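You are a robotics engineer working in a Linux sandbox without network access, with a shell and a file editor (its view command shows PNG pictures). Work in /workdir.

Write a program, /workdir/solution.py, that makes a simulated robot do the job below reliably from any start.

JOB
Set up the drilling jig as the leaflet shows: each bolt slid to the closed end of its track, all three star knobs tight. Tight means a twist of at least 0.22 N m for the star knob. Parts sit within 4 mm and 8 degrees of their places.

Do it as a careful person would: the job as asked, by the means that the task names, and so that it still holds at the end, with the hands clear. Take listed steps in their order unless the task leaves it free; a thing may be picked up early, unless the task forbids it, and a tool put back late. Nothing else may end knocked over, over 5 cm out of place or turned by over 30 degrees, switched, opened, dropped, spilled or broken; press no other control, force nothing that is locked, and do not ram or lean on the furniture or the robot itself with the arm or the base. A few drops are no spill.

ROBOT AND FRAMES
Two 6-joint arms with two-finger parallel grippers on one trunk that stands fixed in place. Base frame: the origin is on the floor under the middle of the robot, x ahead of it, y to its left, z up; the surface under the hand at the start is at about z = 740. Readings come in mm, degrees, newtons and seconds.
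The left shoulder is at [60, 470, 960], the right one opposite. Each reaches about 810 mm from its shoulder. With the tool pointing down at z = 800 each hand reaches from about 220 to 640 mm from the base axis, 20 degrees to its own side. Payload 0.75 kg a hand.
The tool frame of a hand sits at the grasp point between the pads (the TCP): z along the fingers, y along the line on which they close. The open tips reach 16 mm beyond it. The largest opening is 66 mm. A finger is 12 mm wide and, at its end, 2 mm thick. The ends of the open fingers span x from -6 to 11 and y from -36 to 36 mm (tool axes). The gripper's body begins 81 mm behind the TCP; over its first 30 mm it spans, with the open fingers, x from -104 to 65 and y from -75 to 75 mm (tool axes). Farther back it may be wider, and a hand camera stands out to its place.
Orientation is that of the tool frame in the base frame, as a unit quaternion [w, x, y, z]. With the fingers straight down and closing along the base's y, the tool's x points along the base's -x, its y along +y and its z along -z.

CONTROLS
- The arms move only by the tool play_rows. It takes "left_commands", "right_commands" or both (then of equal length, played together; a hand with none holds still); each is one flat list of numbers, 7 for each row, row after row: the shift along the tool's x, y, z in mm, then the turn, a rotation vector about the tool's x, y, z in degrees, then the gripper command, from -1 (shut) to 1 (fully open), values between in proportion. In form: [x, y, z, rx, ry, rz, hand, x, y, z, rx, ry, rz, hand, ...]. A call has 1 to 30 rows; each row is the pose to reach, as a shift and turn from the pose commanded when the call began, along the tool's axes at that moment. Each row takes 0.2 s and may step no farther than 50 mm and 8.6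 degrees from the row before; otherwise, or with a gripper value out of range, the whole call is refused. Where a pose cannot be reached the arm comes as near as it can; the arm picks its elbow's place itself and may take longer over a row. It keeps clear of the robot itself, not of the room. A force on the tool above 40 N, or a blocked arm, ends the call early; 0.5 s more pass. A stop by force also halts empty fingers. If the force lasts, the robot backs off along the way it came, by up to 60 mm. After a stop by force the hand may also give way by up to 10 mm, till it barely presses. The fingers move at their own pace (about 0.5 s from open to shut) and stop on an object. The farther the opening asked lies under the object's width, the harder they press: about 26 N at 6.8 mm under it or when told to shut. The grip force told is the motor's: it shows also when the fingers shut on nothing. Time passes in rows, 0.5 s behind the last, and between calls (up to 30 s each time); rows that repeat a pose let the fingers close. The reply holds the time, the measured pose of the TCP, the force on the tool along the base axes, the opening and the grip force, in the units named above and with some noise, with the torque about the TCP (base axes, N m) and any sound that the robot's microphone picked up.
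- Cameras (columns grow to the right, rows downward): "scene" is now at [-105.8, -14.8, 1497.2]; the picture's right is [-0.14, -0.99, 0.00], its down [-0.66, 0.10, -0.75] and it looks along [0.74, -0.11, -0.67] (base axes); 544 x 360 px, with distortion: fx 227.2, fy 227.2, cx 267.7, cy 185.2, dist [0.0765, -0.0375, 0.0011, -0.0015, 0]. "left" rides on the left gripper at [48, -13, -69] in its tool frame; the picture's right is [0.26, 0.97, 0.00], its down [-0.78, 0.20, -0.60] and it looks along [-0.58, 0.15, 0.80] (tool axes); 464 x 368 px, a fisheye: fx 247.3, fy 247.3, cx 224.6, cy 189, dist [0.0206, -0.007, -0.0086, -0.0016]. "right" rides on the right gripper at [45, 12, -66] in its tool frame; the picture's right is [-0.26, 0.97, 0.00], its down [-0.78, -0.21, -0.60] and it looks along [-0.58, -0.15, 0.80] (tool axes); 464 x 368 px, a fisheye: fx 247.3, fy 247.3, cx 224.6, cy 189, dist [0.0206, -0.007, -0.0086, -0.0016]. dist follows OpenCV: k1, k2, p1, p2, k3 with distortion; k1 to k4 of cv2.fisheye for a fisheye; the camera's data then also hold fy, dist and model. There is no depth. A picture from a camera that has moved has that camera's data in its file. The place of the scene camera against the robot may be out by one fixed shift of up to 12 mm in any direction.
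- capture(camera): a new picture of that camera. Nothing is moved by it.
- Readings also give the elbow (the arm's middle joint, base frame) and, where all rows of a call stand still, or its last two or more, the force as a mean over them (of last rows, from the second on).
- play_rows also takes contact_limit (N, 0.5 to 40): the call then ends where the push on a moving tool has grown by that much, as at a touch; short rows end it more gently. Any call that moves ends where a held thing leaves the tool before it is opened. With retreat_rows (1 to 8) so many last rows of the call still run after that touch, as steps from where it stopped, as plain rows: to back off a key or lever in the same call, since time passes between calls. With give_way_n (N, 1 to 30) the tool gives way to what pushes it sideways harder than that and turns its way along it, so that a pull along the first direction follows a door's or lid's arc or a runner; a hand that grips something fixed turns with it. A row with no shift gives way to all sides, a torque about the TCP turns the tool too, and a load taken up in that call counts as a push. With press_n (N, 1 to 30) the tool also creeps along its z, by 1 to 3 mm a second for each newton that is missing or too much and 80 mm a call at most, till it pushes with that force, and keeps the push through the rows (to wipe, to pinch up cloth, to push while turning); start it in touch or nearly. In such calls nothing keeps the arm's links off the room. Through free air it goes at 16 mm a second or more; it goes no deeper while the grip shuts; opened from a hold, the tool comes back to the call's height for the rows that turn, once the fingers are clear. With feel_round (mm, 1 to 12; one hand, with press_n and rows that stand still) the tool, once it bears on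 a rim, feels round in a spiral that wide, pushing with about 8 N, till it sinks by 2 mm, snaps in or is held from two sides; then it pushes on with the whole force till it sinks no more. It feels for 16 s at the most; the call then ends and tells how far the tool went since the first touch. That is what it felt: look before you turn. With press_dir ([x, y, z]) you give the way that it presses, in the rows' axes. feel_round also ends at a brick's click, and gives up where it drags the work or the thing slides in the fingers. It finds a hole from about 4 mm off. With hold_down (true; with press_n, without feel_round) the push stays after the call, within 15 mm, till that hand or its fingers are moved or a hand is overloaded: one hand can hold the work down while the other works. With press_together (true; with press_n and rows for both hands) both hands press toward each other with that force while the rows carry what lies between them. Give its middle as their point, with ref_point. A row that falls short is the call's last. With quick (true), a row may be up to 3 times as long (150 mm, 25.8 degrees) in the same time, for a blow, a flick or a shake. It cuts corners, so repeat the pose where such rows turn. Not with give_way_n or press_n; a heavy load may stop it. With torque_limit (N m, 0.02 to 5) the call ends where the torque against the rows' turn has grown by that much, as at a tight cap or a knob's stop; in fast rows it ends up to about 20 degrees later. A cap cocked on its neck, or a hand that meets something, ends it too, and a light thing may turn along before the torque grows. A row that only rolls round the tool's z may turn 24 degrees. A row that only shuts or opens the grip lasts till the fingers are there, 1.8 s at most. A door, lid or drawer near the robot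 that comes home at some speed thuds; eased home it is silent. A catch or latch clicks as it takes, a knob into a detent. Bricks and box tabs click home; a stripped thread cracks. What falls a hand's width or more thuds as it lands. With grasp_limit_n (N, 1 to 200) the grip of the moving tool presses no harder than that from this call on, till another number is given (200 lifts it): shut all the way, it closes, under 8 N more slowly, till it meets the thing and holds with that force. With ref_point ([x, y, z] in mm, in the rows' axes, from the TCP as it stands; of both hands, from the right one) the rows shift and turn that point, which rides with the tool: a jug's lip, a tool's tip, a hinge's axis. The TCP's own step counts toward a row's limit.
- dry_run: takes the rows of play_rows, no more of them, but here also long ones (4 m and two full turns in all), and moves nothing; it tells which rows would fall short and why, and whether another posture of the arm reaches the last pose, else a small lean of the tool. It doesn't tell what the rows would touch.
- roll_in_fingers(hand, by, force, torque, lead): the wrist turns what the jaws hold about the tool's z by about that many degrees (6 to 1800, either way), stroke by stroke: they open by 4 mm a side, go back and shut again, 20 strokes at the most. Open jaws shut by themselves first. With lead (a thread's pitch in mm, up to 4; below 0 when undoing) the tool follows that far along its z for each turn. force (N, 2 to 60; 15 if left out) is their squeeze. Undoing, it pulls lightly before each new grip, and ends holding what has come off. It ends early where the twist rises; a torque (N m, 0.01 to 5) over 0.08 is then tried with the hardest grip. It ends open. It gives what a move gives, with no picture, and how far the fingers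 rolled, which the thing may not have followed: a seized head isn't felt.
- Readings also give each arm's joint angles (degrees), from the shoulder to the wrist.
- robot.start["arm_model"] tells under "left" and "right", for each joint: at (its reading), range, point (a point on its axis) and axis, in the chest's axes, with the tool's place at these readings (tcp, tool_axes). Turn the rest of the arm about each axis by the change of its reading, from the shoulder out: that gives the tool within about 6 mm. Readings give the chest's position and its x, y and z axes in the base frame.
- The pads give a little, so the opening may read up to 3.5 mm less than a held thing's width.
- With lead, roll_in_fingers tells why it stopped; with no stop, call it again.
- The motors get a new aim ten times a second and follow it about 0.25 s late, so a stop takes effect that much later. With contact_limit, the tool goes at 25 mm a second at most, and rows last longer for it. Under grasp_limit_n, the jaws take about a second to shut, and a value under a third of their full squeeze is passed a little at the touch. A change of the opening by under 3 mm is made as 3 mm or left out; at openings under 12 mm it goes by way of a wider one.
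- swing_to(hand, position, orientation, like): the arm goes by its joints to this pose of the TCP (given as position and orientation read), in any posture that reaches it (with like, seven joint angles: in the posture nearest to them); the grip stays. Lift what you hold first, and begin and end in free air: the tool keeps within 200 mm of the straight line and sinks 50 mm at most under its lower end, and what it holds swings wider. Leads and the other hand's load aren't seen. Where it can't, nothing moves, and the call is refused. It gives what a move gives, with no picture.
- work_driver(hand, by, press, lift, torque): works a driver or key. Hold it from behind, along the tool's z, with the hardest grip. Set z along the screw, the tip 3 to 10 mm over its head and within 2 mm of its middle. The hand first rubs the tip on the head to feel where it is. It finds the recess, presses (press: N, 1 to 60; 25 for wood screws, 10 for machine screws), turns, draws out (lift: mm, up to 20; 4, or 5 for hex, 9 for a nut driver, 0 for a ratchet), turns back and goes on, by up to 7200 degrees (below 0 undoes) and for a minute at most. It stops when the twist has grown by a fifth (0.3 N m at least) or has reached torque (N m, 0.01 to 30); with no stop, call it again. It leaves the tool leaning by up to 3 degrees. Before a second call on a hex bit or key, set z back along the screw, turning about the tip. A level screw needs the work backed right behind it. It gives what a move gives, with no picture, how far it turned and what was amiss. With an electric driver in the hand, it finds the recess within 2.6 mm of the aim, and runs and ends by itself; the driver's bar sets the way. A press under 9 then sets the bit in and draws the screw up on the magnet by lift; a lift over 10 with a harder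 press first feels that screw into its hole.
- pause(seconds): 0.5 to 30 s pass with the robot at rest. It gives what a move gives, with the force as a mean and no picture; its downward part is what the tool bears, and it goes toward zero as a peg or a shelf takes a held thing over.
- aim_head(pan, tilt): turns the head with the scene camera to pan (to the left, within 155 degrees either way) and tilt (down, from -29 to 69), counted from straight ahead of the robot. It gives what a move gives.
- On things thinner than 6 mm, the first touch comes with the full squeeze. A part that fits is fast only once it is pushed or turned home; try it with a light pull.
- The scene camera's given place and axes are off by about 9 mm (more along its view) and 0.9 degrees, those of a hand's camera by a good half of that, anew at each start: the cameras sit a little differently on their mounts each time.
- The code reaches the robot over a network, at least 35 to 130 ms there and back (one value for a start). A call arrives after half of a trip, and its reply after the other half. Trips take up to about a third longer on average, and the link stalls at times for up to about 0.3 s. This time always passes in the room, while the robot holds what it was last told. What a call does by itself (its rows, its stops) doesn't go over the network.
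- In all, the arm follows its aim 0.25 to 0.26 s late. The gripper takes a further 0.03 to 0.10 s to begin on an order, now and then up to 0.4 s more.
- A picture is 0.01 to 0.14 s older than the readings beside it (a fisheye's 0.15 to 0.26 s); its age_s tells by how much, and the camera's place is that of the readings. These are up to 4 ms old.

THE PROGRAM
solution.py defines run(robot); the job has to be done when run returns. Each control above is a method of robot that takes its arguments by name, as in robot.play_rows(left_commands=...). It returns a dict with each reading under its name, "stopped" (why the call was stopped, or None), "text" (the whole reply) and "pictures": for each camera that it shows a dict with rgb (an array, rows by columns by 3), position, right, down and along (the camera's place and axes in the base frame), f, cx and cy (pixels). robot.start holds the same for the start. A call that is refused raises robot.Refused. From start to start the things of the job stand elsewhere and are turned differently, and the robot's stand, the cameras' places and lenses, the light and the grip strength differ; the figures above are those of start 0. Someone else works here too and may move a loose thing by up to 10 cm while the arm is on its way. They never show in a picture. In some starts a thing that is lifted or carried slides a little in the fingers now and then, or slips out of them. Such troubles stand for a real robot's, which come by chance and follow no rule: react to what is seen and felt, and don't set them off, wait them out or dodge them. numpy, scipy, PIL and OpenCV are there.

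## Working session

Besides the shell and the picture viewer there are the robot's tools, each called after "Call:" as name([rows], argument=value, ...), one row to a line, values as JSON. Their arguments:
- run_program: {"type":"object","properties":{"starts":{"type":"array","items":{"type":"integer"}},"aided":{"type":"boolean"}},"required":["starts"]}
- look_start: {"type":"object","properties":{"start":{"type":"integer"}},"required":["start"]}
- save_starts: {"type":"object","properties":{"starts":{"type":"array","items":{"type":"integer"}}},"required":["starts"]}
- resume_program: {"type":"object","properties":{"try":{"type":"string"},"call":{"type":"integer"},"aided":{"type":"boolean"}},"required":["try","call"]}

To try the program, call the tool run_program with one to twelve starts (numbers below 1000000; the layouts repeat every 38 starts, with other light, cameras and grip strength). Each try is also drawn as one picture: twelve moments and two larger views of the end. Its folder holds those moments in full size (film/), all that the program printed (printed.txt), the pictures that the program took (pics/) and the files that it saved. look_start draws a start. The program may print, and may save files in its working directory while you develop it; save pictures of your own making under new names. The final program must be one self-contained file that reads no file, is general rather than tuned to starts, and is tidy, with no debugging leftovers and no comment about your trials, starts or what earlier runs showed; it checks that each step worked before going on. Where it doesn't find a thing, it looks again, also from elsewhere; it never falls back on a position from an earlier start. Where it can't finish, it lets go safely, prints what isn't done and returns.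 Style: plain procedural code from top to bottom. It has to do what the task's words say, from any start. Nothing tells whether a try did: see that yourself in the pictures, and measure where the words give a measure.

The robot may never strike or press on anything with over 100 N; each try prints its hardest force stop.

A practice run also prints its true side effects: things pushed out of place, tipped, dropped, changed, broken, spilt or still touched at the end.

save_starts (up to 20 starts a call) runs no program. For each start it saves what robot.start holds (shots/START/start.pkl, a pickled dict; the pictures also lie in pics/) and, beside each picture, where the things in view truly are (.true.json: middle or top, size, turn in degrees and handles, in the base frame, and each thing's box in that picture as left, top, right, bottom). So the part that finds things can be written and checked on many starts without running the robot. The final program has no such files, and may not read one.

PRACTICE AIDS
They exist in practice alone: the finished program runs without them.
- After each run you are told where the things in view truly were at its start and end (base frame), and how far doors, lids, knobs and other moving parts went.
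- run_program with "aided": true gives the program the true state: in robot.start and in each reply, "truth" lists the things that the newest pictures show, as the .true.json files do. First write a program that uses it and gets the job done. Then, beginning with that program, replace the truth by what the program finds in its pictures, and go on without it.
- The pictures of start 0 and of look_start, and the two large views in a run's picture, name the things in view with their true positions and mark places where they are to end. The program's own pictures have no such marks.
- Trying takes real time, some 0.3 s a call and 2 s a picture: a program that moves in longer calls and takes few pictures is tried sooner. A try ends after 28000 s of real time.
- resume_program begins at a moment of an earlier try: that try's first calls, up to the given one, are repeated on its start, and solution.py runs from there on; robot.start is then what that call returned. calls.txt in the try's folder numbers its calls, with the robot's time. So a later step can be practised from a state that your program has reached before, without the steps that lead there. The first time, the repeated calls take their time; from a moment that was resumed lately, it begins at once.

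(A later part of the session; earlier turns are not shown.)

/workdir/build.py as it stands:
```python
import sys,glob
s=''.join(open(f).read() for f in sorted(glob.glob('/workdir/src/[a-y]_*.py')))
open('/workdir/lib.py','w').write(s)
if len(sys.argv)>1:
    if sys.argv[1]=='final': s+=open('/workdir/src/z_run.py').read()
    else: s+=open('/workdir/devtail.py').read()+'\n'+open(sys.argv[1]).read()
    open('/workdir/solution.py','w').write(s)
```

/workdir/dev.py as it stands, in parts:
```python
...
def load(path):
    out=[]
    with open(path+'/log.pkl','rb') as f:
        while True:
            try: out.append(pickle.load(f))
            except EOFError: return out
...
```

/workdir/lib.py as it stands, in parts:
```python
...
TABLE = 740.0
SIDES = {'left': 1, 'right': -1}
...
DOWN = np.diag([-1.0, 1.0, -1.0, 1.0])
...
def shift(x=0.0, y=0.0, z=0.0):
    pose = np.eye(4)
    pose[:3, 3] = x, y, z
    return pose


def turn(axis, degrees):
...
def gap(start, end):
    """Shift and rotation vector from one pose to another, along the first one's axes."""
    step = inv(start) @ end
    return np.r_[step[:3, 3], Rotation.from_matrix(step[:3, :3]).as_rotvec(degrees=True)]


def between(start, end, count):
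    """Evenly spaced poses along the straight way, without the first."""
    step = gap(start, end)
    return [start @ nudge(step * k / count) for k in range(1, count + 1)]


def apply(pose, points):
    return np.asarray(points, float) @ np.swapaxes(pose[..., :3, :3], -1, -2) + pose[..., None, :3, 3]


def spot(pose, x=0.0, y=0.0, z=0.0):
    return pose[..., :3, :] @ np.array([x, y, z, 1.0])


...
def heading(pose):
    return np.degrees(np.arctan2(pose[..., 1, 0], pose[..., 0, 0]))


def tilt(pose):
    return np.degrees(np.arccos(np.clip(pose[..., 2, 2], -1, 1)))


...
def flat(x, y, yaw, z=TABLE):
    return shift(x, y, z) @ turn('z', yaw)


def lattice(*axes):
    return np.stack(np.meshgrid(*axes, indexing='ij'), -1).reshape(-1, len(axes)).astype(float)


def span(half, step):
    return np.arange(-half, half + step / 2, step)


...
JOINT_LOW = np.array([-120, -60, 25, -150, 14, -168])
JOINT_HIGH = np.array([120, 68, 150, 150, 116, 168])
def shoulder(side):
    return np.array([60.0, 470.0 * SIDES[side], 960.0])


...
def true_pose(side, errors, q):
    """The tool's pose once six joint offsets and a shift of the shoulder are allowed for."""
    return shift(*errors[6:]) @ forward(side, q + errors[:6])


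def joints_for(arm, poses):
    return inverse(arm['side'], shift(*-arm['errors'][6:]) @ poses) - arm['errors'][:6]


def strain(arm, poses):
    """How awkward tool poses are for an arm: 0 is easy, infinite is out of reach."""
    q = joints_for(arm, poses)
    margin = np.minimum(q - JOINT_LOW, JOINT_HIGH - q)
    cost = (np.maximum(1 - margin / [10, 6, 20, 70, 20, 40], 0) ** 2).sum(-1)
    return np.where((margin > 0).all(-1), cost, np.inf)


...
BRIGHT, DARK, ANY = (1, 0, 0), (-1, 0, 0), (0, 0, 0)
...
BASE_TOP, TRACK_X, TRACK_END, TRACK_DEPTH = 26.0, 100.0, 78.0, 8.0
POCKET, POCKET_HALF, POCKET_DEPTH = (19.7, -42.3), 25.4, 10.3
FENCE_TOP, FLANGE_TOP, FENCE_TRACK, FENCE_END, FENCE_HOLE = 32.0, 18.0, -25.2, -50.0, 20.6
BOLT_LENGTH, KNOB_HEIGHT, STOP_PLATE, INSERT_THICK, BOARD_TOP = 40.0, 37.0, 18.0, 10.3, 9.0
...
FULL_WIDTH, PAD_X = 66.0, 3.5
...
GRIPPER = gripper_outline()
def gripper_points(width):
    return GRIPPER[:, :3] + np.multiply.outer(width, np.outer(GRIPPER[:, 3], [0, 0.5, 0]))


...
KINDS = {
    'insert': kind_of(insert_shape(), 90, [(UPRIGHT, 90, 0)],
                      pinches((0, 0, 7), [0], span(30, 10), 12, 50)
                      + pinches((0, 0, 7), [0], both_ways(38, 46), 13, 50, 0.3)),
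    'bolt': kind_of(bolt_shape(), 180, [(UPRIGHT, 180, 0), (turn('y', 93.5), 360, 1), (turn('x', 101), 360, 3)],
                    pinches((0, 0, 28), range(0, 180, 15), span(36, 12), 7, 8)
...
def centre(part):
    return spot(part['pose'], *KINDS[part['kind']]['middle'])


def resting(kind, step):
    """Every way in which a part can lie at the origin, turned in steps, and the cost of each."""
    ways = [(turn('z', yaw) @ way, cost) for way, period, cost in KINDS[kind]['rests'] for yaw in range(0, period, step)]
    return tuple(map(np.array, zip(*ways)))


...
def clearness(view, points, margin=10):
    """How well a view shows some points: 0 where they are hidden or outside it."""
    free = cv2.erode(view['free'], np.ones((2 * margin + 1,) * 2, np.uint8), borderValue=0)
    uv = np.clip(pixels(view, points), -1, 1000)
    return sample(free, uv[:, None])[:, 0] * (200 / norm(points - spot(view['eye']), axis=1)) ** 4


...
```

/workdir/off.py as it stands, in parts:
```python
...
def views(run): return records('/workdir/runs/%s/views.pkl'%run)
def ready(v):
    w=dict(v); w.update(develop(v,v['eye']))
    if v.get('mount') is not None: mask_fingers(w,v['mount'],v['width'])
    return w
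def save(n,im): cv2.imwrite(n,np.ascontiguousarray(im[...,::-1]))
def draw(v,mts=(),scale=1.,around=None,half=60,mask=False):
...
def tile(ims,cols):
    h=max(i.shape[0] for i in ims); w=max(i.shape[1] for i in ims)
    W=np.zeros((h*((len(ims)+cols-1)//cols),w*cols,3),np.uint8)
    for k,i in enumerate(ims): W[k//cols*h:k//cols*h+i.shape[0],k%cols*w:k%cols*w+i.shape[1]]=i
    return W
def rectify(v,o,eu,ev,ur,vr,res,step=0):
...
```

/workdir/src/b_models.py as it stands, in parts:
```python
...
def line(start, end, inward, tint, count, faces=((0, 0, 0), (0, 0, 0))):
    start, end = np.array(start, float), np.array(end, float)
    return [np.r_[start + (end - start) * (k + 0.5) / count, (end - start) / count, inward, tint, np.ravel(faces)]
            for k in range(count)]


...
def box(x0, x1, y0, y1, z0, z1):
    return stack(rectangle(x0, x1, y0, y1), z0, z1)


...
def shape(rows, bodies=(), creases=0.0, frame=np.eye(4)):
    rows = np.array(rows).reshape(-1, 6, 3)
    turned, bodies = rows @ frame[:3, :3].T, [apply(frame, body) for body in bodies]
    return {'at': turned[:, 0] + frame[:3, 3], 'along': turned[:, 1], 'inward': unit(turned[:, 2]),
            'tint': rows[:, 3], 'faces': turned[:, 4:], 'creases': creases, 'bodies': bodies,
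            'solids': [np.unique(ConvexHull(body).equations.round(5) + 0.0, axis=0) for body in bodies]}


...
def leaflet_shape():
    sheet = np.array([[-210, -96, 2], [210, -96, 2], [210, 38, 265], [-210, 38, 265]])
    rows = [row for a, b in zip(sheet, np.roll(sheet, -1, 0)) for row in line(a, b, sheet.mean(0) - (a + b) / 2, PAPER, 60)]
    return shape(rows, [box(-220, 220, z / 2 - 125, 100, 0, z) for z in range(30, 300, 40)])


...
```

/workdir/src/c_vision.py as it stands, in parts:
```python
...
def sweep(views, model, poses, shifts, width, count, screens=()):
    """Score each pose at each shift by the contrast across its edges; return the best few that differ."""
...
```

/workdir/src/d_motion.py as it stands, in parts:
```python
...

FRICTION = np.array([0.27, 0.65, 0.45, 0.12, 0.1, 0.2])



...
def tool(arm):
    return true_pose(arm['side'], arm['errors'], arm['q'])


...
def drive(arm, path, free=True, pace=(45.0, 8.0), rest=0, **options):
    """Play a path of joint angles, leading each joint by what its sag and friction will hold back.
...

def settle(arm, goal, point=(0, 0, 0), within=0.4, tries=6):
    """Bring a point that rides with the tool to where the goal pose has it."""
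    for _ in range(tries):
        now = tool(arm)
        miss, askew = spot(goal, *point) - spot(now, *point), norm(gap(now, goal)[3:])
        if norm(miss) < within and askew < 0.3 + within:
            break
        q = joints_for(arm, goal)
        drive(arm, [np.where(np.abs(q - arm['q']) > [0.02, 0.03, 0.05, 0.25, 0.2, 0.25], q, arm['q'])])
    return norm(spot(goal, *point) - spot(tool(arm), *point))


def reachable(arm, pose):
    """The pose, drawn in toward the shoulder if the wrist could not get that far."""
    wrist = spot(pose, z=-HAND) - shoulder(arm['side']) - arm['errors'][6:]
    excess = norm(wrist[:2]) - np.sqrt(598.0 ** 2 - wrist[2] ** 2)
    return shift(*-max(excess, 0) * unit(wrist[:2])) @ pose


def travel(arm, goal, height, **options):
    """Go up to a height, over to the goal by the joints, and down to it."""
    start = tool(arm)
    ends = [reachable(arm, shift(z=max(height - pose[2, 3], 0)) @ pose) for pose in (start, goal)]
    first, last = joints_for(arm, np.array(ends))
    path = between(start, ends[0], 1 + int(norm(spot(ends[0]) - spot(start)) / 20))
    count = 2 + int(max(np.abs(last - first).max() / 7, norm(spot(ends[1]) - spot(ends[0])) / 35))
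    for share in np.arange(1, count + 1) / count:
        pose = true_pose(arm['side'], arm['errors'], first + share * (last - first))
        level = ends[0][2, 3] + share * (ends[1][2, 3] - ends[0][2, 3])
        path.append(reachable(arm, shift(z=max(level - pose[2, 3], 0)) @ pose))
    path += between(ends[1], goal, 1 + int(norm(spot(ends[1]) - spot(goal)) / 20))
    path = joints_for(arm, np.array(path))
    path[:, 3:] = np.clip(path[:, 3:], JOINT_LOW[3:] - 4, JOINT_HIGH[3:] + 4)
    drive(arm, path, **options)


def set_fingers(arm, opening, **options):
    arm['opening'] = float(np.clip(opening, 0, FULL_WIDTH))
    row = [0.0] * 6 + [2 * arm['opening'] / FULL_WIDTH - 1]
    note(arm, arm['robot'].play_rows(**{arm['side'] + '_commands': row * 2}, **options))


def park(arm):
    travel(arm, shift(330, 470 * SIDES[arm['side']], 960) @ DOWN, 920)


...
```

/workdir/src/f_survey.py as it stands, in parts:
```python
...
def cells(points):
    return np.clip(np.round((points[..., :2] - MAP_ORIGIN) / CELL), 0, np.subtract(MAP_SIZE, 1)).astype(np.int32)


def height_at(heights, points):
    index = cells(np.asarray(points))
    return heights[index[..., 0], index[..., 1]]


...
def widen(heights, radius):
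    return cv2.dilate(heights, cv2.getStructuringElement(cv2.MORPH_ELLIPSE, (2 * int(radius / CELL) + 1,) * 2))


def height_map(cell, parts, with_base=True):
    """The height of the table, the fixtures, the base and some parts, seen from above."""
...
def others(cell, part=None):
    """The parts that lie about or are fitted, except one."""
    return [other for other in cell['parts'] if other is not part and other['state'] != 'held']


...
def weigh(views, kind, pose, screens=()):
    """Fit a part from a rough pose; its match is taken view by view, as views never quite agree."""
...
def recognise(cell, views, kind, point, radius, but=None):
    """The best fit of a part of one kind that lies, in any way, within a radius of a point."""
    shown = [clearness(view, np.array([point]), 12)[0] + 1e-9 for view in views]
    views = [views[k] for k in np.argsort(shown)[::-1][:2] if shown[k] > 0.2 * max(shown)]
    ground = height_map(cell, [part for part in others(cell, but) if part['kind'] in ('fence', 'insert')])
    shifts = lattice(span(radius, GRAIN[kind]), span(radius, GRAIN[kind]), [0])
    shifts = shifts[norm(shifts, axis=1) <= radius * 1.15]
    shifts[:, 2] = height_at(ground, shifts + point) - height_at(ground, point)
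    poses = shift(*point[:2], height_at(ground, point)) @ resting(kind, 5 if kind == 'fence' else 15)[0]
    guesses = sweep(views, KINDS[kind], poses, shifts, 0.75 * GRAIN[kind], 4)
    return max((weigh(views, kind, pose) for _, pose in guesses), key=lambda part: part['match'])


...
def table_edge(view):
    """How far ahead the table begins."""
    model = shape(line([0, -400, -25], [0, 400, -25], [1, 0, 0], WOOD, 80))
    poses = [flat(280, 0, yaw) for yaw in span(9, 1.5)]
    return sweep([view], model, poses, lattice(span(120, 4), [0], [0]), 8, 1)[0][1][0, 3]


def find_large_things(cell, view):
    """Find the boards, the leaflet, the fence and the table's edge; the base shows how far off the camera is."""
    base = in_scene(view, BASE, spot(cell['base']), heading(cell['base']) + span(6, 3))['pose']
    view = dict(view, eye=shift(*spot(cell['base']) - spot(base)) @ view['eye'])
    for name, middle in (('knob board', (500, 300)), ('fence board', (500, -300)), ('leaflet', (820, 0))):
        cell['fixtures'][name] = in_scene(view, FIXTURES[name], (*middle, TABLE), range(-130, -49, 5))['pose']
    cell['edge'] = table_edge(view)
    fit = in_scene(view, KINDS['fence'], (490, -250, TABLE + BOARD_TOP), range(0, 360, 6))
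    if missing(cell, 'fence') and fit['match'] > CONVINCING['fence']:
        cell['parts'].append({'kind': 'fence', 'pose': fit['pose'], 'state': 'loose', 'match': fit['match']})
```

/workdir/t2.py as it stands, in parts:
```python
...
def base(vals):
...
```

```bash
cd /workdir && python - <<'E'
s=open('src/b_models.py').read()
s=s.replace("return shape(rows, [box(-220, 220, z / 2 - 125, 100, 0, z) for z in range(30, 300, 40)])","return dict(shape(rows), bodies=[box(-220, 220, z / 2 - 125, 100, 0, z) for z in range(30, 300, 40)])")
open('src/b_models.py','w').write(s)
E
python build.py; export OMP_NUM_THREADS=1 OPENBLAS_NUM_THREADS=1; python t14.py 0 > tmp/o1 2>&1 & python t14.py 1 > tmp/o2 2>&1; wait; cat tmp/o1 tmp/o2
```

```text
38 fe 0.52; kn 0.63; kn 0.62; kn 0.48; bo 0.61; bo 0.52; bo 0.49; st 0.64; in 0.59; 9 8.9s {'bolt': 0.0, 'knob': 0.07, 'insert': 0.17} [22, 7, 8]
50 fe 0.65; kn 0.68; kn 0.55; kn 0.45; bo 0.41; bo 0.35; bo 0.34 BAD; st 0.57; in 0.58; 9 11.1s {'bolt': 0.34, 'knob': 0.12, 'insert': 0.49} [2, 6, 7]
58 fe 0.62; kn 0.59; kn 0.55; kn 0.49; bo 0.51; bo 0.47; bo 0.42; st 0.77; in 0.48; 9 12.8s {'bolt': 0.0, 'knob': 0.12, 'insert': 0.45} [10, 8, 10]
61 fe 0.60; kn 0.72; kn 0.67; kn 0.63; bo 0.60; bo 0.55; bo 0.38 BAD; in 0.38 BAD; st 0.76; 9 9.4s {'bolt': 0.38, 'knob': 0.07, 'insert': 0.38} [7, 8, 10]
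64 fe 0.67; kn 0.77; kn 0.64; kn 0.63; bo 0.59; bo 0.56; bo 0.41; st 0.70; in 0.54; 9 8.8s {'bolt': 0.0, 'knob': 0.09, 'insert': 0.34} [9, 5, 7]
70 fe 0.58; kn 0.74; kn 0.70; kn 0.63; bo 0.49; bo 0.47; bo 0.42; st 0.73; in 0.66; 9 10.2s {'bolt': 0.0, 'knob': 0.1, 'insert': 0.21} [12, 7, 10]
41 fe 0.67; kn 0.69; kn 0.52; kn 0.51; bo 0.47; bo 0.39; bo 0.37; st 0.64; in 0.53; 9 10.4s {'bolt': 0.0, 'knob': 0.08, 'insert': 0.29} [4, 3, 2]
52 fe 0.62; kn 0.78; kn 0.77; kn 0.72; bo 0.63; bo 0.59; bo 0.40; st 0.75; in 0.53; 9 9.6s {'bolt': 0.0, 'knob': 0.14, 'insert': 0.29} [6, 2, 6]
60 fe 0.66; kn 0.84; kn 0.72; kn 0.69; bo 0.50; bo 0.46; bo 0.46; st 0.61; in 0.70; 9 10.6s {'bolt': 0.0, 'knob': 0.07, 'insert': 0.19} [3, 4, 11]
62 fe 0.76; kn 0.73; kn 0.66; kn 0.64; bo 0.57; bo 0.55; bo 0.52 BAD; st 0.75; in 0.53; 9 10.3s {'bolt': 0.52, 'knob': 0.14, 'insert': 0.38} [1, 2, 4]
69 fe 0.57; kn 0.79; kn 0.71; kn 0.70; bo 0.59; bo 0.40; bo 0.35; st 0.67; in 0.77; 9 10.1s {'bolt': 0.22, 'knob': 0.16, 'insert': 0.25} [5, 6, 6]
73 fe 0.64; kn 0.74; kn 0.64; kn 0.54; bo 0.62; bo 0.37; bo 0.36; st 0.77; in 0.73; 9 9.8s {'bolt': 0.26, 'knob': 0.09, 'insert': 0.25} [3, 4, 3]
```

```bash
cd /workdir && python - <<'E'
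from off import *
N={'track bolt':'bolt','star knob':'knob','fence stop':'stop','backing insert':'insert','jig fence':'fence'}
ims=[]
for r in ('50','61','62'):
    cell=pickle.load(open('tmp/cell%s.pkl'%r,'rb')); V=[ready(v) for v in views('016_start'+r) if v['tag']=='survey']; TT=pickle.load(open('runs/016_start%s/things.pkl'%r,'rb'))
    for p in cell['parts']:
        t=min([t for t in TT if N.get(t['name'])==p['kind']],key=lambda t:norm(centre(p)-t['centre']))
        if norm(centre(p)-t['centre'])>13 or abs(tilt(p['pose'])-t['tilt'])>5:
            sh=[clearness(v,centre(p)[None],12)[0] for v in V]; print(r,p['kind'],centre(p),tilt(p['pose']),t['centre'],t['tilt'],np.round(sh,2).tolist(),cell['edge'])
            for k in np.argsort(sh)[::-1][:2]: ims.append(draw(V[k],[(KINDS[p['kind']],p['pose'])],2,centre(p),55))
save('tmp/a.png',tile(ims,8))
E
```

```text
50 bolt [293.4 130.2 747.7] 101.0451414770166 [369.0, 223.0, 745.0] 94 [0.0, 0.0, 0.0, 0.0, 0.0, 0.0, 0.0, 0.0, 0.0, 0.0, 0.0, 0.0] 236.0
61 bolt [333.1 157.7 747.8] 100.84591165353798 [490.0, 223.0, 769.0] 0 [0.0, 0.0, 0.0, 0.0, 0.0, 0.0, 0.0, 0.0, 0.0, 0.0, 0.0, 0.0] 228.0
61 insert [245.8 392.1 745.2] 1.1070977637899615 [422.0, -405.0, 754.0] 0 [0.0, 0.0, 0.0, 0.0, 0.0, 0.0, 0.0, 0.0, 0.0, 0.0, 0.0, 0.0] 228.0
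62 bolt [244.6 301.  759.9] 0.6697560848798865 [364.0, 314.0, 748.0] 101 [0.0, 0.0, 0.0, 0.0, 0.0, 0.0, 0.0, 0.0, 0.0, 0.0, 0.0, 0.0] 236.0
```

View /workdir/tmp/a.png

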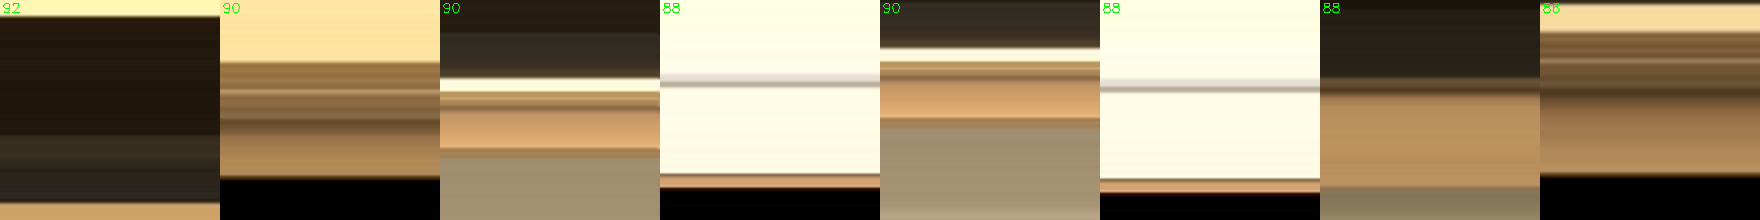

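```bash
cd /workdir && python - <<'E'
s=open('src/f_survey.py').read()
s=s.replace("    return max((weigh(views, kind, pose) for _, pose in guesses), key=lambda part: part['match'])\n",
"""    parts = [weigh(views, kind, pose) for _, pose in guesses]
    for part in parts:
        part['match'] *= any(clearness(view, centre(part)[None], 8)[0] > 0.05 for view in views)
    return max(parts, key=lambda part: part['match'])
""")
open('src/f_survey.py','w').write(s)
from off import *
ims=[]
for r in ('38','61','70','62','69','73'):
    cell=pickle.load(open('tmp/cell%s.pkl'%r,'rb')); V=views('016_start'+r)
    sc=[v for v in V if v['side']=='scene'][-1]; v=[v for v in V if v['tag']=='survey'][5]
    a=rectify(sc,[0,0,740],[0,-1,0],[1,0,0],(-500,300),(160,440),1.6,40); b=rectify(v,[0,0,740],[0,-1,0],[1,0,0],(-550,-270),(160,440),1.6,40)
    cv2.putText(a,'%s edge %d'%(r,cell['edge']),(100,40),0,.7,(255,0,0),2); ims.append(np.hstack([a,b]))
save('tmp/a.png',tile(ims,2))
E
```

```text
(no output)
```

View /workdir/tmp/a.png

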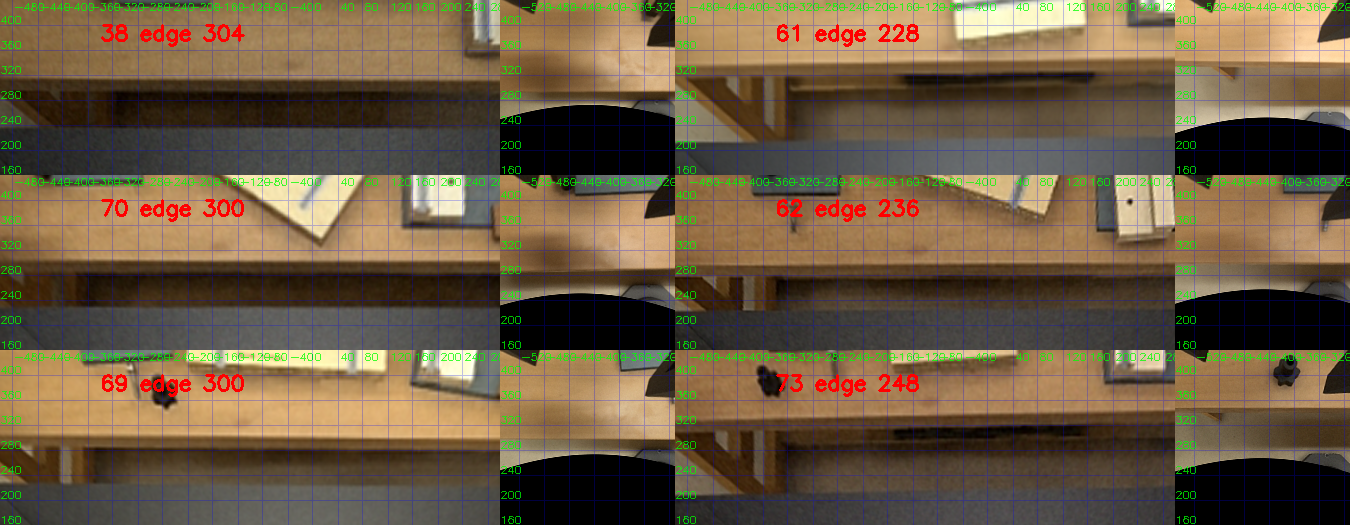

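```bash
cd /workdir && python - <<'E'
s=open('src/f_survey.py').read()
a=s.index("    model = shape(line([0, -400, -25]"); b=s.index('def find_large_things')
s=s[:a]+'''    model = shape(line([0, -450, 0], [0, 450, 0], [1, 0, 0], BRIGHT, 80))
    steps = sweep([view], model, [flat(300, 0, yaw) for yaw in span(6, 1)], lattice(span(120, 3), [0], [0]), 5, 6)
    return max(pose[0, 3] for score, pose in steps if score >= 0.65 * steps[0][0])


'''+s[b:]
open('src/f_survey.py','w').write(s)
s=open('src/d_motion.py').read()
a=s.index('def settle'); b=s.index('def reachable')
s=s[:a]+'''def settle(arm, goal, point=(0, 0, 0), within=(0.7, 1.5), tries=6):
    """Bring a point that rides with the tool to where the goal pose has it, sideways and in height."""
    for _ in range(tries):
        now = tool(arm)
        miss, askew = spot(goal, *point) - spot(now, *point), norm(gap(now, goal)[3:])
        if norm(miss[:2]) < within[0] and abs(miss[2]) < within[1] and askew < 0.4 + within[0]:
            break
        q = joints_for(arm, goal)
        drive(arm, [np.where(np.abs(q - arm['q']) > [0.02, 0.03, 0.05, 0.25, 0.2, 0.25], q, arm['q'])])


'''+s[b:]
a=s.index('def travel'); b=s.index('def set_fingers')
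s=s[:a]+'''def sweep_of(arm, start, goal):
    """The tool's poses when the joints turn evenly from one pose to another."""
    first, last = joints_for(arm, np.array([start, goal]))
    count = 2 + int(max(np.abs(last - first).max() / 7, norm(spot(goal) - spot(start)) / 30))
    return np.array([true_pose(arm['side'], arm['errors'], q) for q in np.linspace(first, last, count + 1)])


def travel(arm, goal, height, **options):
    """Go up to a height, over to the goal by the joints, and down to it."""
    start = tool(arm)
    ends = [reachable(arm, shift(z=max(height - pose[2, 3], 0)) @ pose) for pose in (start, goal)]
    path = between(start, ends[0], 1 + int(norm(spot(ends[0]) - spot(start)) / 20))
    way = sweep_of(arm, *ends)
    for pose, level in zip(way[1:], np.linspace(ends[0][2, 3], ends[1][2, 3], len(way))[1:]):
        path.append(reachable(arm, shift(z=max(level - pose[2, 3], 0)) @ pose))
    path += between(ends[1], goal, 1 + int(norm(spot(ends[1]) - spot(goal)) / 20))
    path = joints_for(arm, np.array(path))
    path[:, 3:] = np.clip(path[:, 3:], JOINT_LOW[3:] - 4, JOINT_HIGH[3:] + 4)
    drive(arm, path, **options)


'''+s[b:]
s=s.replace('''    travel(arm, shift(330, 470 * SIDES[arm['side']], 960) @ DOWN, 920)''','''    home = shift(330, 470 * SIDES[arm['side']], 960) @ DOWN
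    if norm(spot(tool(arm)) - spot(home)) > 40:
        travel(arm, home, 930)''')
s=s.replace("FRICTION = np.array([0.27, 0.65, 0.45, 0.12, 0.1, 0.2])\n\n","FRICTION = np.array([0.27, 0.65, 0.45, 0.12, 0.1, 0.2])\n")
open('src/d_motion.py','w').write(s)
E
cat > src/g_plan.py <<'E'
# ---------------------------------------------------------------- planning

REGRASP = 4.0


def terrain(heights):
    """A height map widened to suit the fine, coarser and coarsest points of the gripper's outline."""
    return np.array([widen(heights, radius) for radius in (3, 8, 24)])


def clearance(land, poses, points, coarseness):
    """How high the lowest of some points that ride with each pose stays over the land."""
    world = apply(poses, points)
    index = cells(world)
    return (world[..., 2] - land[coarseness.astype(int), index[..., 0], index[..., 1]]).min(-1)


def spread_for(width):
    """How far to open the fingers around a part."""
    return np.minimum(width + 20, FULL_WIDTH)


def grip_costs(arm, kind, poses, land=None, play=20.0):
    """The cost of each grip (last axis) on each twin (last but one) of a part at some poses."""
    kind = KINDS[kind]
    tools = poses[..., None, None, :, :] @ kind['twins'][:, None] @ kind['grips']
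    lean = 180 - tilt(tools)
    cost, upright = np.full(lean.shape, np.inf), (lean < 56) & (np.abs(tools[..., 2, 1]) < 0.4)
    cost[upright] = strain(arm, tools[upright])
    cost += (lean / 45) ** 2 + 8 * tools[..., 2, 1] ** 2 + kind['costs']
    if land is not None:
        good = np.isfinite(cost)
        widths = np.minimum(np.broadcast_to(kind['widths'], cost.shape)[good] + play, FULL_WIDTH)
        room = clearance(land, tools[good], gripper_points(widths), GRIPPER[:, 4])
        cost[good] += np.where(room < -8, np.inf, np.maximum(-room - 1, 0))
    return cost


def fitting_costs(arm, step, base, land=None):
    """The cost of each grip on each twin for fitting a part to the base at one pose or at many."""
    cost = grip_costs(arm, step['kind'], base[..., None, :, :] @ step['way'], land, 8.0)
    return cost.max(-3) + np.where(KINDS[step['kind']]['costs'] > 0, np.inf, 0)


def staging_spots(cell, part):
    """Some level, open places on which a part can be set down: for each arm, and where both come near."""
    heights = height_map(cell, others(cell, part))
    points = lattice(np.arange(cell['edge'] + 45, 600, 10), span(500, 10), [0])
    points[:, 2] = height_at(heights, points)
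    level = height_at(widen(heights, 32) + widen(-heights, 28), points) < 0.2
    level &= (points[:, 2] < TABLE + BASE_TOP + 1) & (points[:, 2] != TABLE + BASE_TOP - POCKET_DEPTH)
    points = points[level]
    crowding = sum(np.minimum(height_at(widen(heights, radius), points) - points[:, 2], 40) for radius in (50, 90))
    left, right = (norm((points - shoulder(side))[:, :2], axis=1) for side in SIDES)
    away = norm(points - centre(part), axis=1) + norm(points - spot(cell['base']), axis=1)
    spots = []
    for cost in (np.abs(left - 440) + 0.4 * away, np.abs(right - 440) + 0.4 * away,
                 np.maximum(left + 40, right) * 3, np.maximum(left, right + 40) * 3):
        cost = cost + 1.5 * crowding
        for _ in range(2 * bool(len(points))):
            spots.append(points[cost.argmin()])
            cost[norm(points - spots[-1], axis=1) < 45] = np.inf
    return np.unique(np.reshape(spots, (-1, 3)), axis=0)


def plan(cell, step, part):
    """The first move on the cheapest way to get a part into a hand that can fit it.

    The move names the arm, the twin and grip to take, and where to set the part down; None there means to fit it.
    """
    kind, arms = part['kind'], [cell[side] for side in SIDES]
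    land = terrain(height_map(cell, others(cell, part)))
    taking = np.array([grip_costs(arm, kind, part['pose'], land) for arm in arms])
    fitting = np.array([fitting_costs(arm, step, cell['base'], land).min(0) for arm in arms])
    onward, stages = fitting, []
    if kind != 'fence' and (taking.min(1) + fitting).min() > REGRASP:
        ways, extra = resting(kind, 20)
        stages = np.concatenate([shift(*point) @ ways for point in staging_spots(cell, part)] + [ways[:0]])
        holding = np.array([grip_costs(arm, kind, stages, land).min(1) for arm in arms])
        for _ in range(3):
            left_to_do = REGRASP + np.resize(extra, len(stages)) + (holding + onward[:, None]).min((0, 2))
            laying = holding + left_to_do[:, None]
            onward = np.minimum(fitting, laying.min(1, initial=np.inf))
    total = taking + onward[:, None]
    a, twin, grip = np.unravel_index(total.argmin(), total.shape)
    stage = None if fitting[a, grip] <= onward[a, grip] else stages[laying[a, :, grip].argmin()]
    return {'cost': total.min(), 'part': part, 'arm': arms[a], 'twin': twin, 'grip': grip, 'stage': stage}


def work_cost(cell, steps, bases):
    """How awkward the steps are with the base at some poses; a part on the wrong side needs handing over."""
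    total = 0
    for step in steps:
        near = 'right' if step['kind'] in ('insert', 'fence', 'stop') else 'left'
        total += np.min([fitting_costs(cell[side], step, bases).min((-1, -2))
                         + (side != near) * (30 if step['kind'] == 'fence' else 1.5) for side in SIDES], 0)
    return total


def room_for_base(cell, bases):
    """Whether the base has room at some poses, and whether the mouths of its tracks are free there too."""
    heights = height_map(cell, [part for part in cell['parts'] if part['state'] == 'loose'], False)
    rim = lattice(span(150, 10), span(100, 10), [0])
    rim = rim[(np.abs(rim[:, :2]) == [150, 100]).any(1)]
    mouths = lattice([-TRACK_X, TRACK_X], [-115, -130], [0])
    return [height_at(widen(heights, margin), apply(bases, points)).max(-1) < TABLE + limit
            for points, margin, limit in ((rim, 2, 1), (rim, 12, 1), (mouths, 25, 12))]


def better_place(cell, steps):
    """The nearby pose of the base that suits the steps best, its cost, and the cost of leaving the base alone."""
    here = np.array([*cell['base'][:2, 3], heading(cell['base'])])
    places = lattice(np.arange(cell['edge'] + 70, max(here[0], 480) + 1, 15), here[1] + span(120, 20), here[2] + span(60, 10))
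    bases, halfway = (np.array([flat(*place) for place in column]) for column in (places, (places + here) / 2))
    _, roomy, open_mouths = room_for_base(cell, bases)
    effort = norm((places - here)[:, :2], axis=1) / 100 + np.abs(places - here)[:, 2] / 15
    effort += 4 * ~room_for_base(cell, halfway)[0] + 6 * ~open_mouths + np.maximum(cell['edge'] + 115 - places[:, 0], 0) / 25
    chosen = np.nonzero(roomy)[0]
    cost = np.concatenate([work_cost(cell, steps, bases[part]) for part in np.array_split(chosen, 1 + len(chosen) // 100)])
    staying = work_cost(cell, steps, cell['base']) + 6 * ~room_for_base(cell, cell['base'])[2]
    if not len(chosen):
        return cell['base'], staying, staying
    best = (cost + effort[chosen]).argmin()
    return bases[chosen[best]], cost[best] + effort[chosen[best]], staying


E
cat > src/k_steps.py <<'E'
# ---------------------------------------------------------------- the leaflet's steps

BOLT_Y = TRACK_END - 4
FENCE_SEAT = shift(0, BOLT_Y - FENCE_HOLE, BASE_TOP)
STOP_SEAT = FENCE_SEAT @ shift(FENCE_END + 4, FENCE_TRACK, FENCE_TOP)


def steps_of_leaflet():
    """Each step has a name, a kind of part, and that part's way on the base, which ends at its place."""
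    def from_above(seat):
        return np.array([shift(z=30) @ seat, seat])

    def along_track(seat, length):
        return np.array([seat @ shift(y=-length), seat @ shift(y=-length / 2), seat])

    sides = (('first', -TRACK_X), ('second', TRACK_X))
    steps = [('the insert', 'insert', from_above(shift(*POCKET, BASE_TOP - POCKET_DEPTH)))]
    steps += [(f'the {name} bolt', 'bolt', along_track(shift(x, BOLT_Y, BASE_TOP - TRACK_DEPTH), BOLT_Y + 116)) for name, x in sides]
    steps += [('the fence', 'fence', from_above(FENCE_SEAT))]
    steps += [(f'the {name} knob', 'knob', from_above(shift(x, BOLT_Y, BASE_TOP + FLANGE_TOP))) for name, x in sides]
    steps += [('the third bolt', 'bolt', along_track(STOP_SEAT @ shift(z=-TRACK_DEPTH) @ turn('z', 90), 162 - FENCE_END))]
    steps += [('the stop', 'stop', from_above(STOP_SEAT))]
    steps += [('the third knob', 'knob', from_above(STOP_SEAT @ shift(z=STOP_PLATE)))]
    return [{'name': name, 'kind': kind, 'way': way, 'part': None} for name, kind, way in steps]


E
python build.py; python t14.py 0 > tmp/o1 2>&1 & python t14.py 1 > tmp/o2 2>&1; wait; cat tmp/o1 tmp/o2 | cut -c1-170
cat > t18.py <<'E'
from off import *
for r in sorted(glob.glob('tmp/cell*.pkl'))[int(sys.argv[1])::2]:
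    cell=pickle.load(open(r,'rb')); steps=steps_of_leaflet(); t0=time.time()
    B,c,st=better_place(cell,steps)
    print(r[-6:-4],'edge',cell['edge'],spot(cell['base'])[:2],'%.0f'%heading(cell['base']),'->',spot(B)[:2],'%.0f'%heading(B),'%.1f %.1f'%(c,st),'%.1fs'%(time.time()-t0))
    cell['base']=B; t0=time.time(); o=''
    for s in steps:
        seq=''
        m=min((plan(cell,s,p) for p in cell['parts'] if p['kind']==s['kind'] and p['state']=='loose'),key=lambda m:m['cost']); p=m['part']; c=m['cost']
        for k in range(5):
            seq+=m['arm']['side'][0]
            if m['stage'] is None: break
            p['pose']=m['stage']; m=plan(cell,s,p)
        p['pose']=B@s['way'][-1]; p['state']='fitted'; o+=' %s:%s %.1f'%(s['kind'][:2],seq,c)
    print('   ',o,'%.1fs'%(time.time()-t0),flush=True)
E
python t18.py 0 > tmp/o1 2>&1 & python t18.py 1 > tmp/o2 2>&1; wait; cat tmp/o1 tmp/o2
```

```text
38 fe 0.52; kn 0.63; kn 0.62; kn 0.48; bo 0.61; bo 0.52; bo 0.49; st 0.64; in 0.58; 9 9.1s {'bolt': 0.0, 'knob': 0.07, 'insert': 0.21} [22, 7, 8]
50 fe 0.65; kn 0.71; kn 0.67; kn 0.55; bo 0.40; bo 0.35; bo 0.32; st 0.57; in 0.58; 9 11.8s {'bolt': 0.15, 'knob': 0.08, 'insert': 0.21} [2, 6, 7]
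58 fe 0.62; kn 0.59; kn 0.55; kn 0.49; bo 0.51; bo 0.48; bo 0.47; st 0.77; in 0.48; 9 12.3s {'bolt': 0.0, 'knob': 0.12, 'insert': 0.23} [10, 8, 10]
61 fe 0.60; kn 0.71; kn 0.66; kn 0.63; bo 0.55; bo 0.42; bo 0.33; st 0.76; in 0.50; 9 12.6s {'bolt': 0.17, 'knob': 0.07, 'insert': 0.21} [7, 8, 10]
64 fe 0.67; kn 0.77; kn 0.63; kn 0.62; bo 0.58; bo 0.56; bo 0.53; st 0.70; in 0.54; 9 8.9s {'bolt': 0.0, 'knob': 0.09, 'insert': 0.18} [9, 5, 7]
70 fe 0.58; kn 0.71; kn 0.70; kn 0.63; bo 0.51; bo 0.49; bo 0.42; st 0.73; in 0.62; 9 11.5s {'bolt': 0.0, 'knob': 0.07, 'insert': 0.21} [12, 7, 10]
41 fe 0.67; kn 0.69; kn 0.52; kn 0.48; bo 0.48; bo 0.42; bo 0.37; st 0.64; in 0.53; 9 11.0s {'bolt': 0.0, 'knob': 0.1, 'insert': 0.24} [4, 3, 2]
52 fe 0.62; kn 0.78; kn 0.76; kn 0.72; bo 0.63; bo 0.59; bo 0.40; st 0.75; in 0.58; 9 9.5s {'bolt': 0.0, 'knob': 0.13, 'insert': 0.14} [6, 2, 6]
60 fe 0.66; kn 0.84; kn 0.72; kn 0.68; bo 0.50; bo 0.48; bo 0.46; st 0.61; in 0.69; 9 11.0s {'bolt': 0.0, 'knob': 0.1, 'insert': 0.19} [3, 4, 11]
62 fe 0.76; kn 0.73; kn 0.66; kn 0.64; bo 0.57; bo 0.56; bo 0.34; st 0.75; in 0.53; 9 11.1s {'bolt': 0.18, 'knob': 0.14, 'insert': 0.14} [1, 2, 4]
69 fe 0.57; kn 0.79; kn 0.71; kn 0.69; bo 0.59; bo 0.40; bo 0.35; st 0.67; in 0.63; 9 11.3s {'bolt': 0.21, 'knob': 0.16, 'insert': 0.25} [5, 6, 6]
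73 fe 0.64; kn 0.74; kn 0.64; kn 0.55; bo 0.61; bo 0.37; bo 0.36; st 0.77; in 0.73; 9 10.5s {'bolt': 0.0, 'knob': 0.09, 'insert': 0.15} [3, 4, 3]
38 edge 291.0 [534.1 -28.2] 88 -> [421.   -8.2] 88 6.0 inf 1.7s
     in:r 0.4 bo:lr 4.0 bo:l 0.2 fe:r 0.2 kn:lr 5.2 kn:l 0.0 bo:l 0.1 st:r 0.5 kn:lr 6.6 2.5s
50 edge 300.0 [479.8 -72.7] -28 -> [385.   27.3] -8 5.5 inf 1.9s
     in:r 0.0 bo:l 0.0 bo:l 2.5 fe:r 0.6 kn:l 0.0 kn:l 0.0 bo:lll 15.6 st:r 0.5 kn:lll 15.0 2.4s
58 edge 294.0 [527.9  38.5] 4 -> [409.   38.5] 4 3.3 inf 2.2s
     in:r 0.4 bo:l 0.1 bo:l 1.8 fe:l inf kn:l 0.0 kn:lll 15.0 bo:l 0.6 st:r 0.5 kn:lll 15.1 2.0s
61 edge 339.0 [516.6 -37.9] -175 -> [409.   22.1] 155 9.7 inf 1.7s
     in:r 0.5 bo:l 1.3 bo:l 0.0 fe:r 0.0 kn:lr 5.6 kn:l 0.0 bo:l 0.5 st:r 2.0 kn:lr 6.8 1.4s
64 edge 300.0 [468.9 -48.9] -93 -> [370.  -28.9] -93 7.4 inf 1.1s
     in:r 0.0 bo:l 0.0 bo:l 2.4 fe:r 0.0 kn:l 0.0 kn:lr 4.0 bo:lr 4.1 st:r 1.0 kn:lll 15.1 1.8s
70 edge 288.0 [476.2  81.4] 58 -> [403.   81.4] 58 2.1 5.3 1.8s
     in:rl 4.1 bo:l 0.8 bo:l 0.1 fe:l inf kn:l 0.0 kn:l 0.0 bo:l 0.0 st:rll 11.1 kn:l 0.0 1.1s
41 edge 252.0 [421.   74.3] 84 -> [367.   74.3] 84 1.5 2.5 1.8s
     in:rl 4.0 bo:l 0.6 bo:l 0.0 fe:r 0.4 kn:l 0.0 kn:l 0.0 bo:ll 6.6 st:rl 4.7 kn:l 0.0 1.7s
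52 edge 297.0 [470.   8.] 89 -> [412.   8.] 69 4.1 7.4 1.2s
     in:rl 4.1 bo:lr 4.0 bo:l 0.6 fe:r 0.8 kn:l 0.0 kn:l 0.0 bo:ll 7.1 st:r 0.5 kn:l 0.2 2.1s
60 edge 243.0 [456.1  58.6] -168 -> [358.   98.6] -168 2.6 inf 2.7s
     in:r 0.9 bo:l 0.1 bo:l 0.0 fe:r 0.4 kn:l 0.3 kn:l 0.0 bo:l 0.0 st:rl 4.5 kn:lll 15.1 1.6s
62 edge 300.0 [502.7  24.2] -109 -> [415.   64.2] -109 4.2 inf 1.4s
     in:rl 4.0 bo:l 0.0 bo:l 0.6 fe:r 1.0 kn:l 0.0 kn:lr 5.0 bo:ll 13.8 st:rl 4.6 kn:lll 15.1 2.9s
69 edge 291.0 [488.8  37.8] -92 -> [406.   37.8] -92 4.5 inf 0.5s
     in:r 0.0 bo:l 0.0 bo:l 1.3 fe:r 0.4 kn:l 0.0 kn:lr 5.6 bo:llr 16.2 st:rrrr 20.1 kn:lll 15.1 3.6s
73 edge 357.0 [571.9  80.6] 3 -> [427.   60.6] 13 6.1 inf 2.0s
     in:r 0.6 bo:l 0.1 bo:l 1.6 fe:l inf kn:l 0.0 kn:lll 15.1 bo:ll 8.4 st:r 0.8 kn:lll 15.6 2.7s
```

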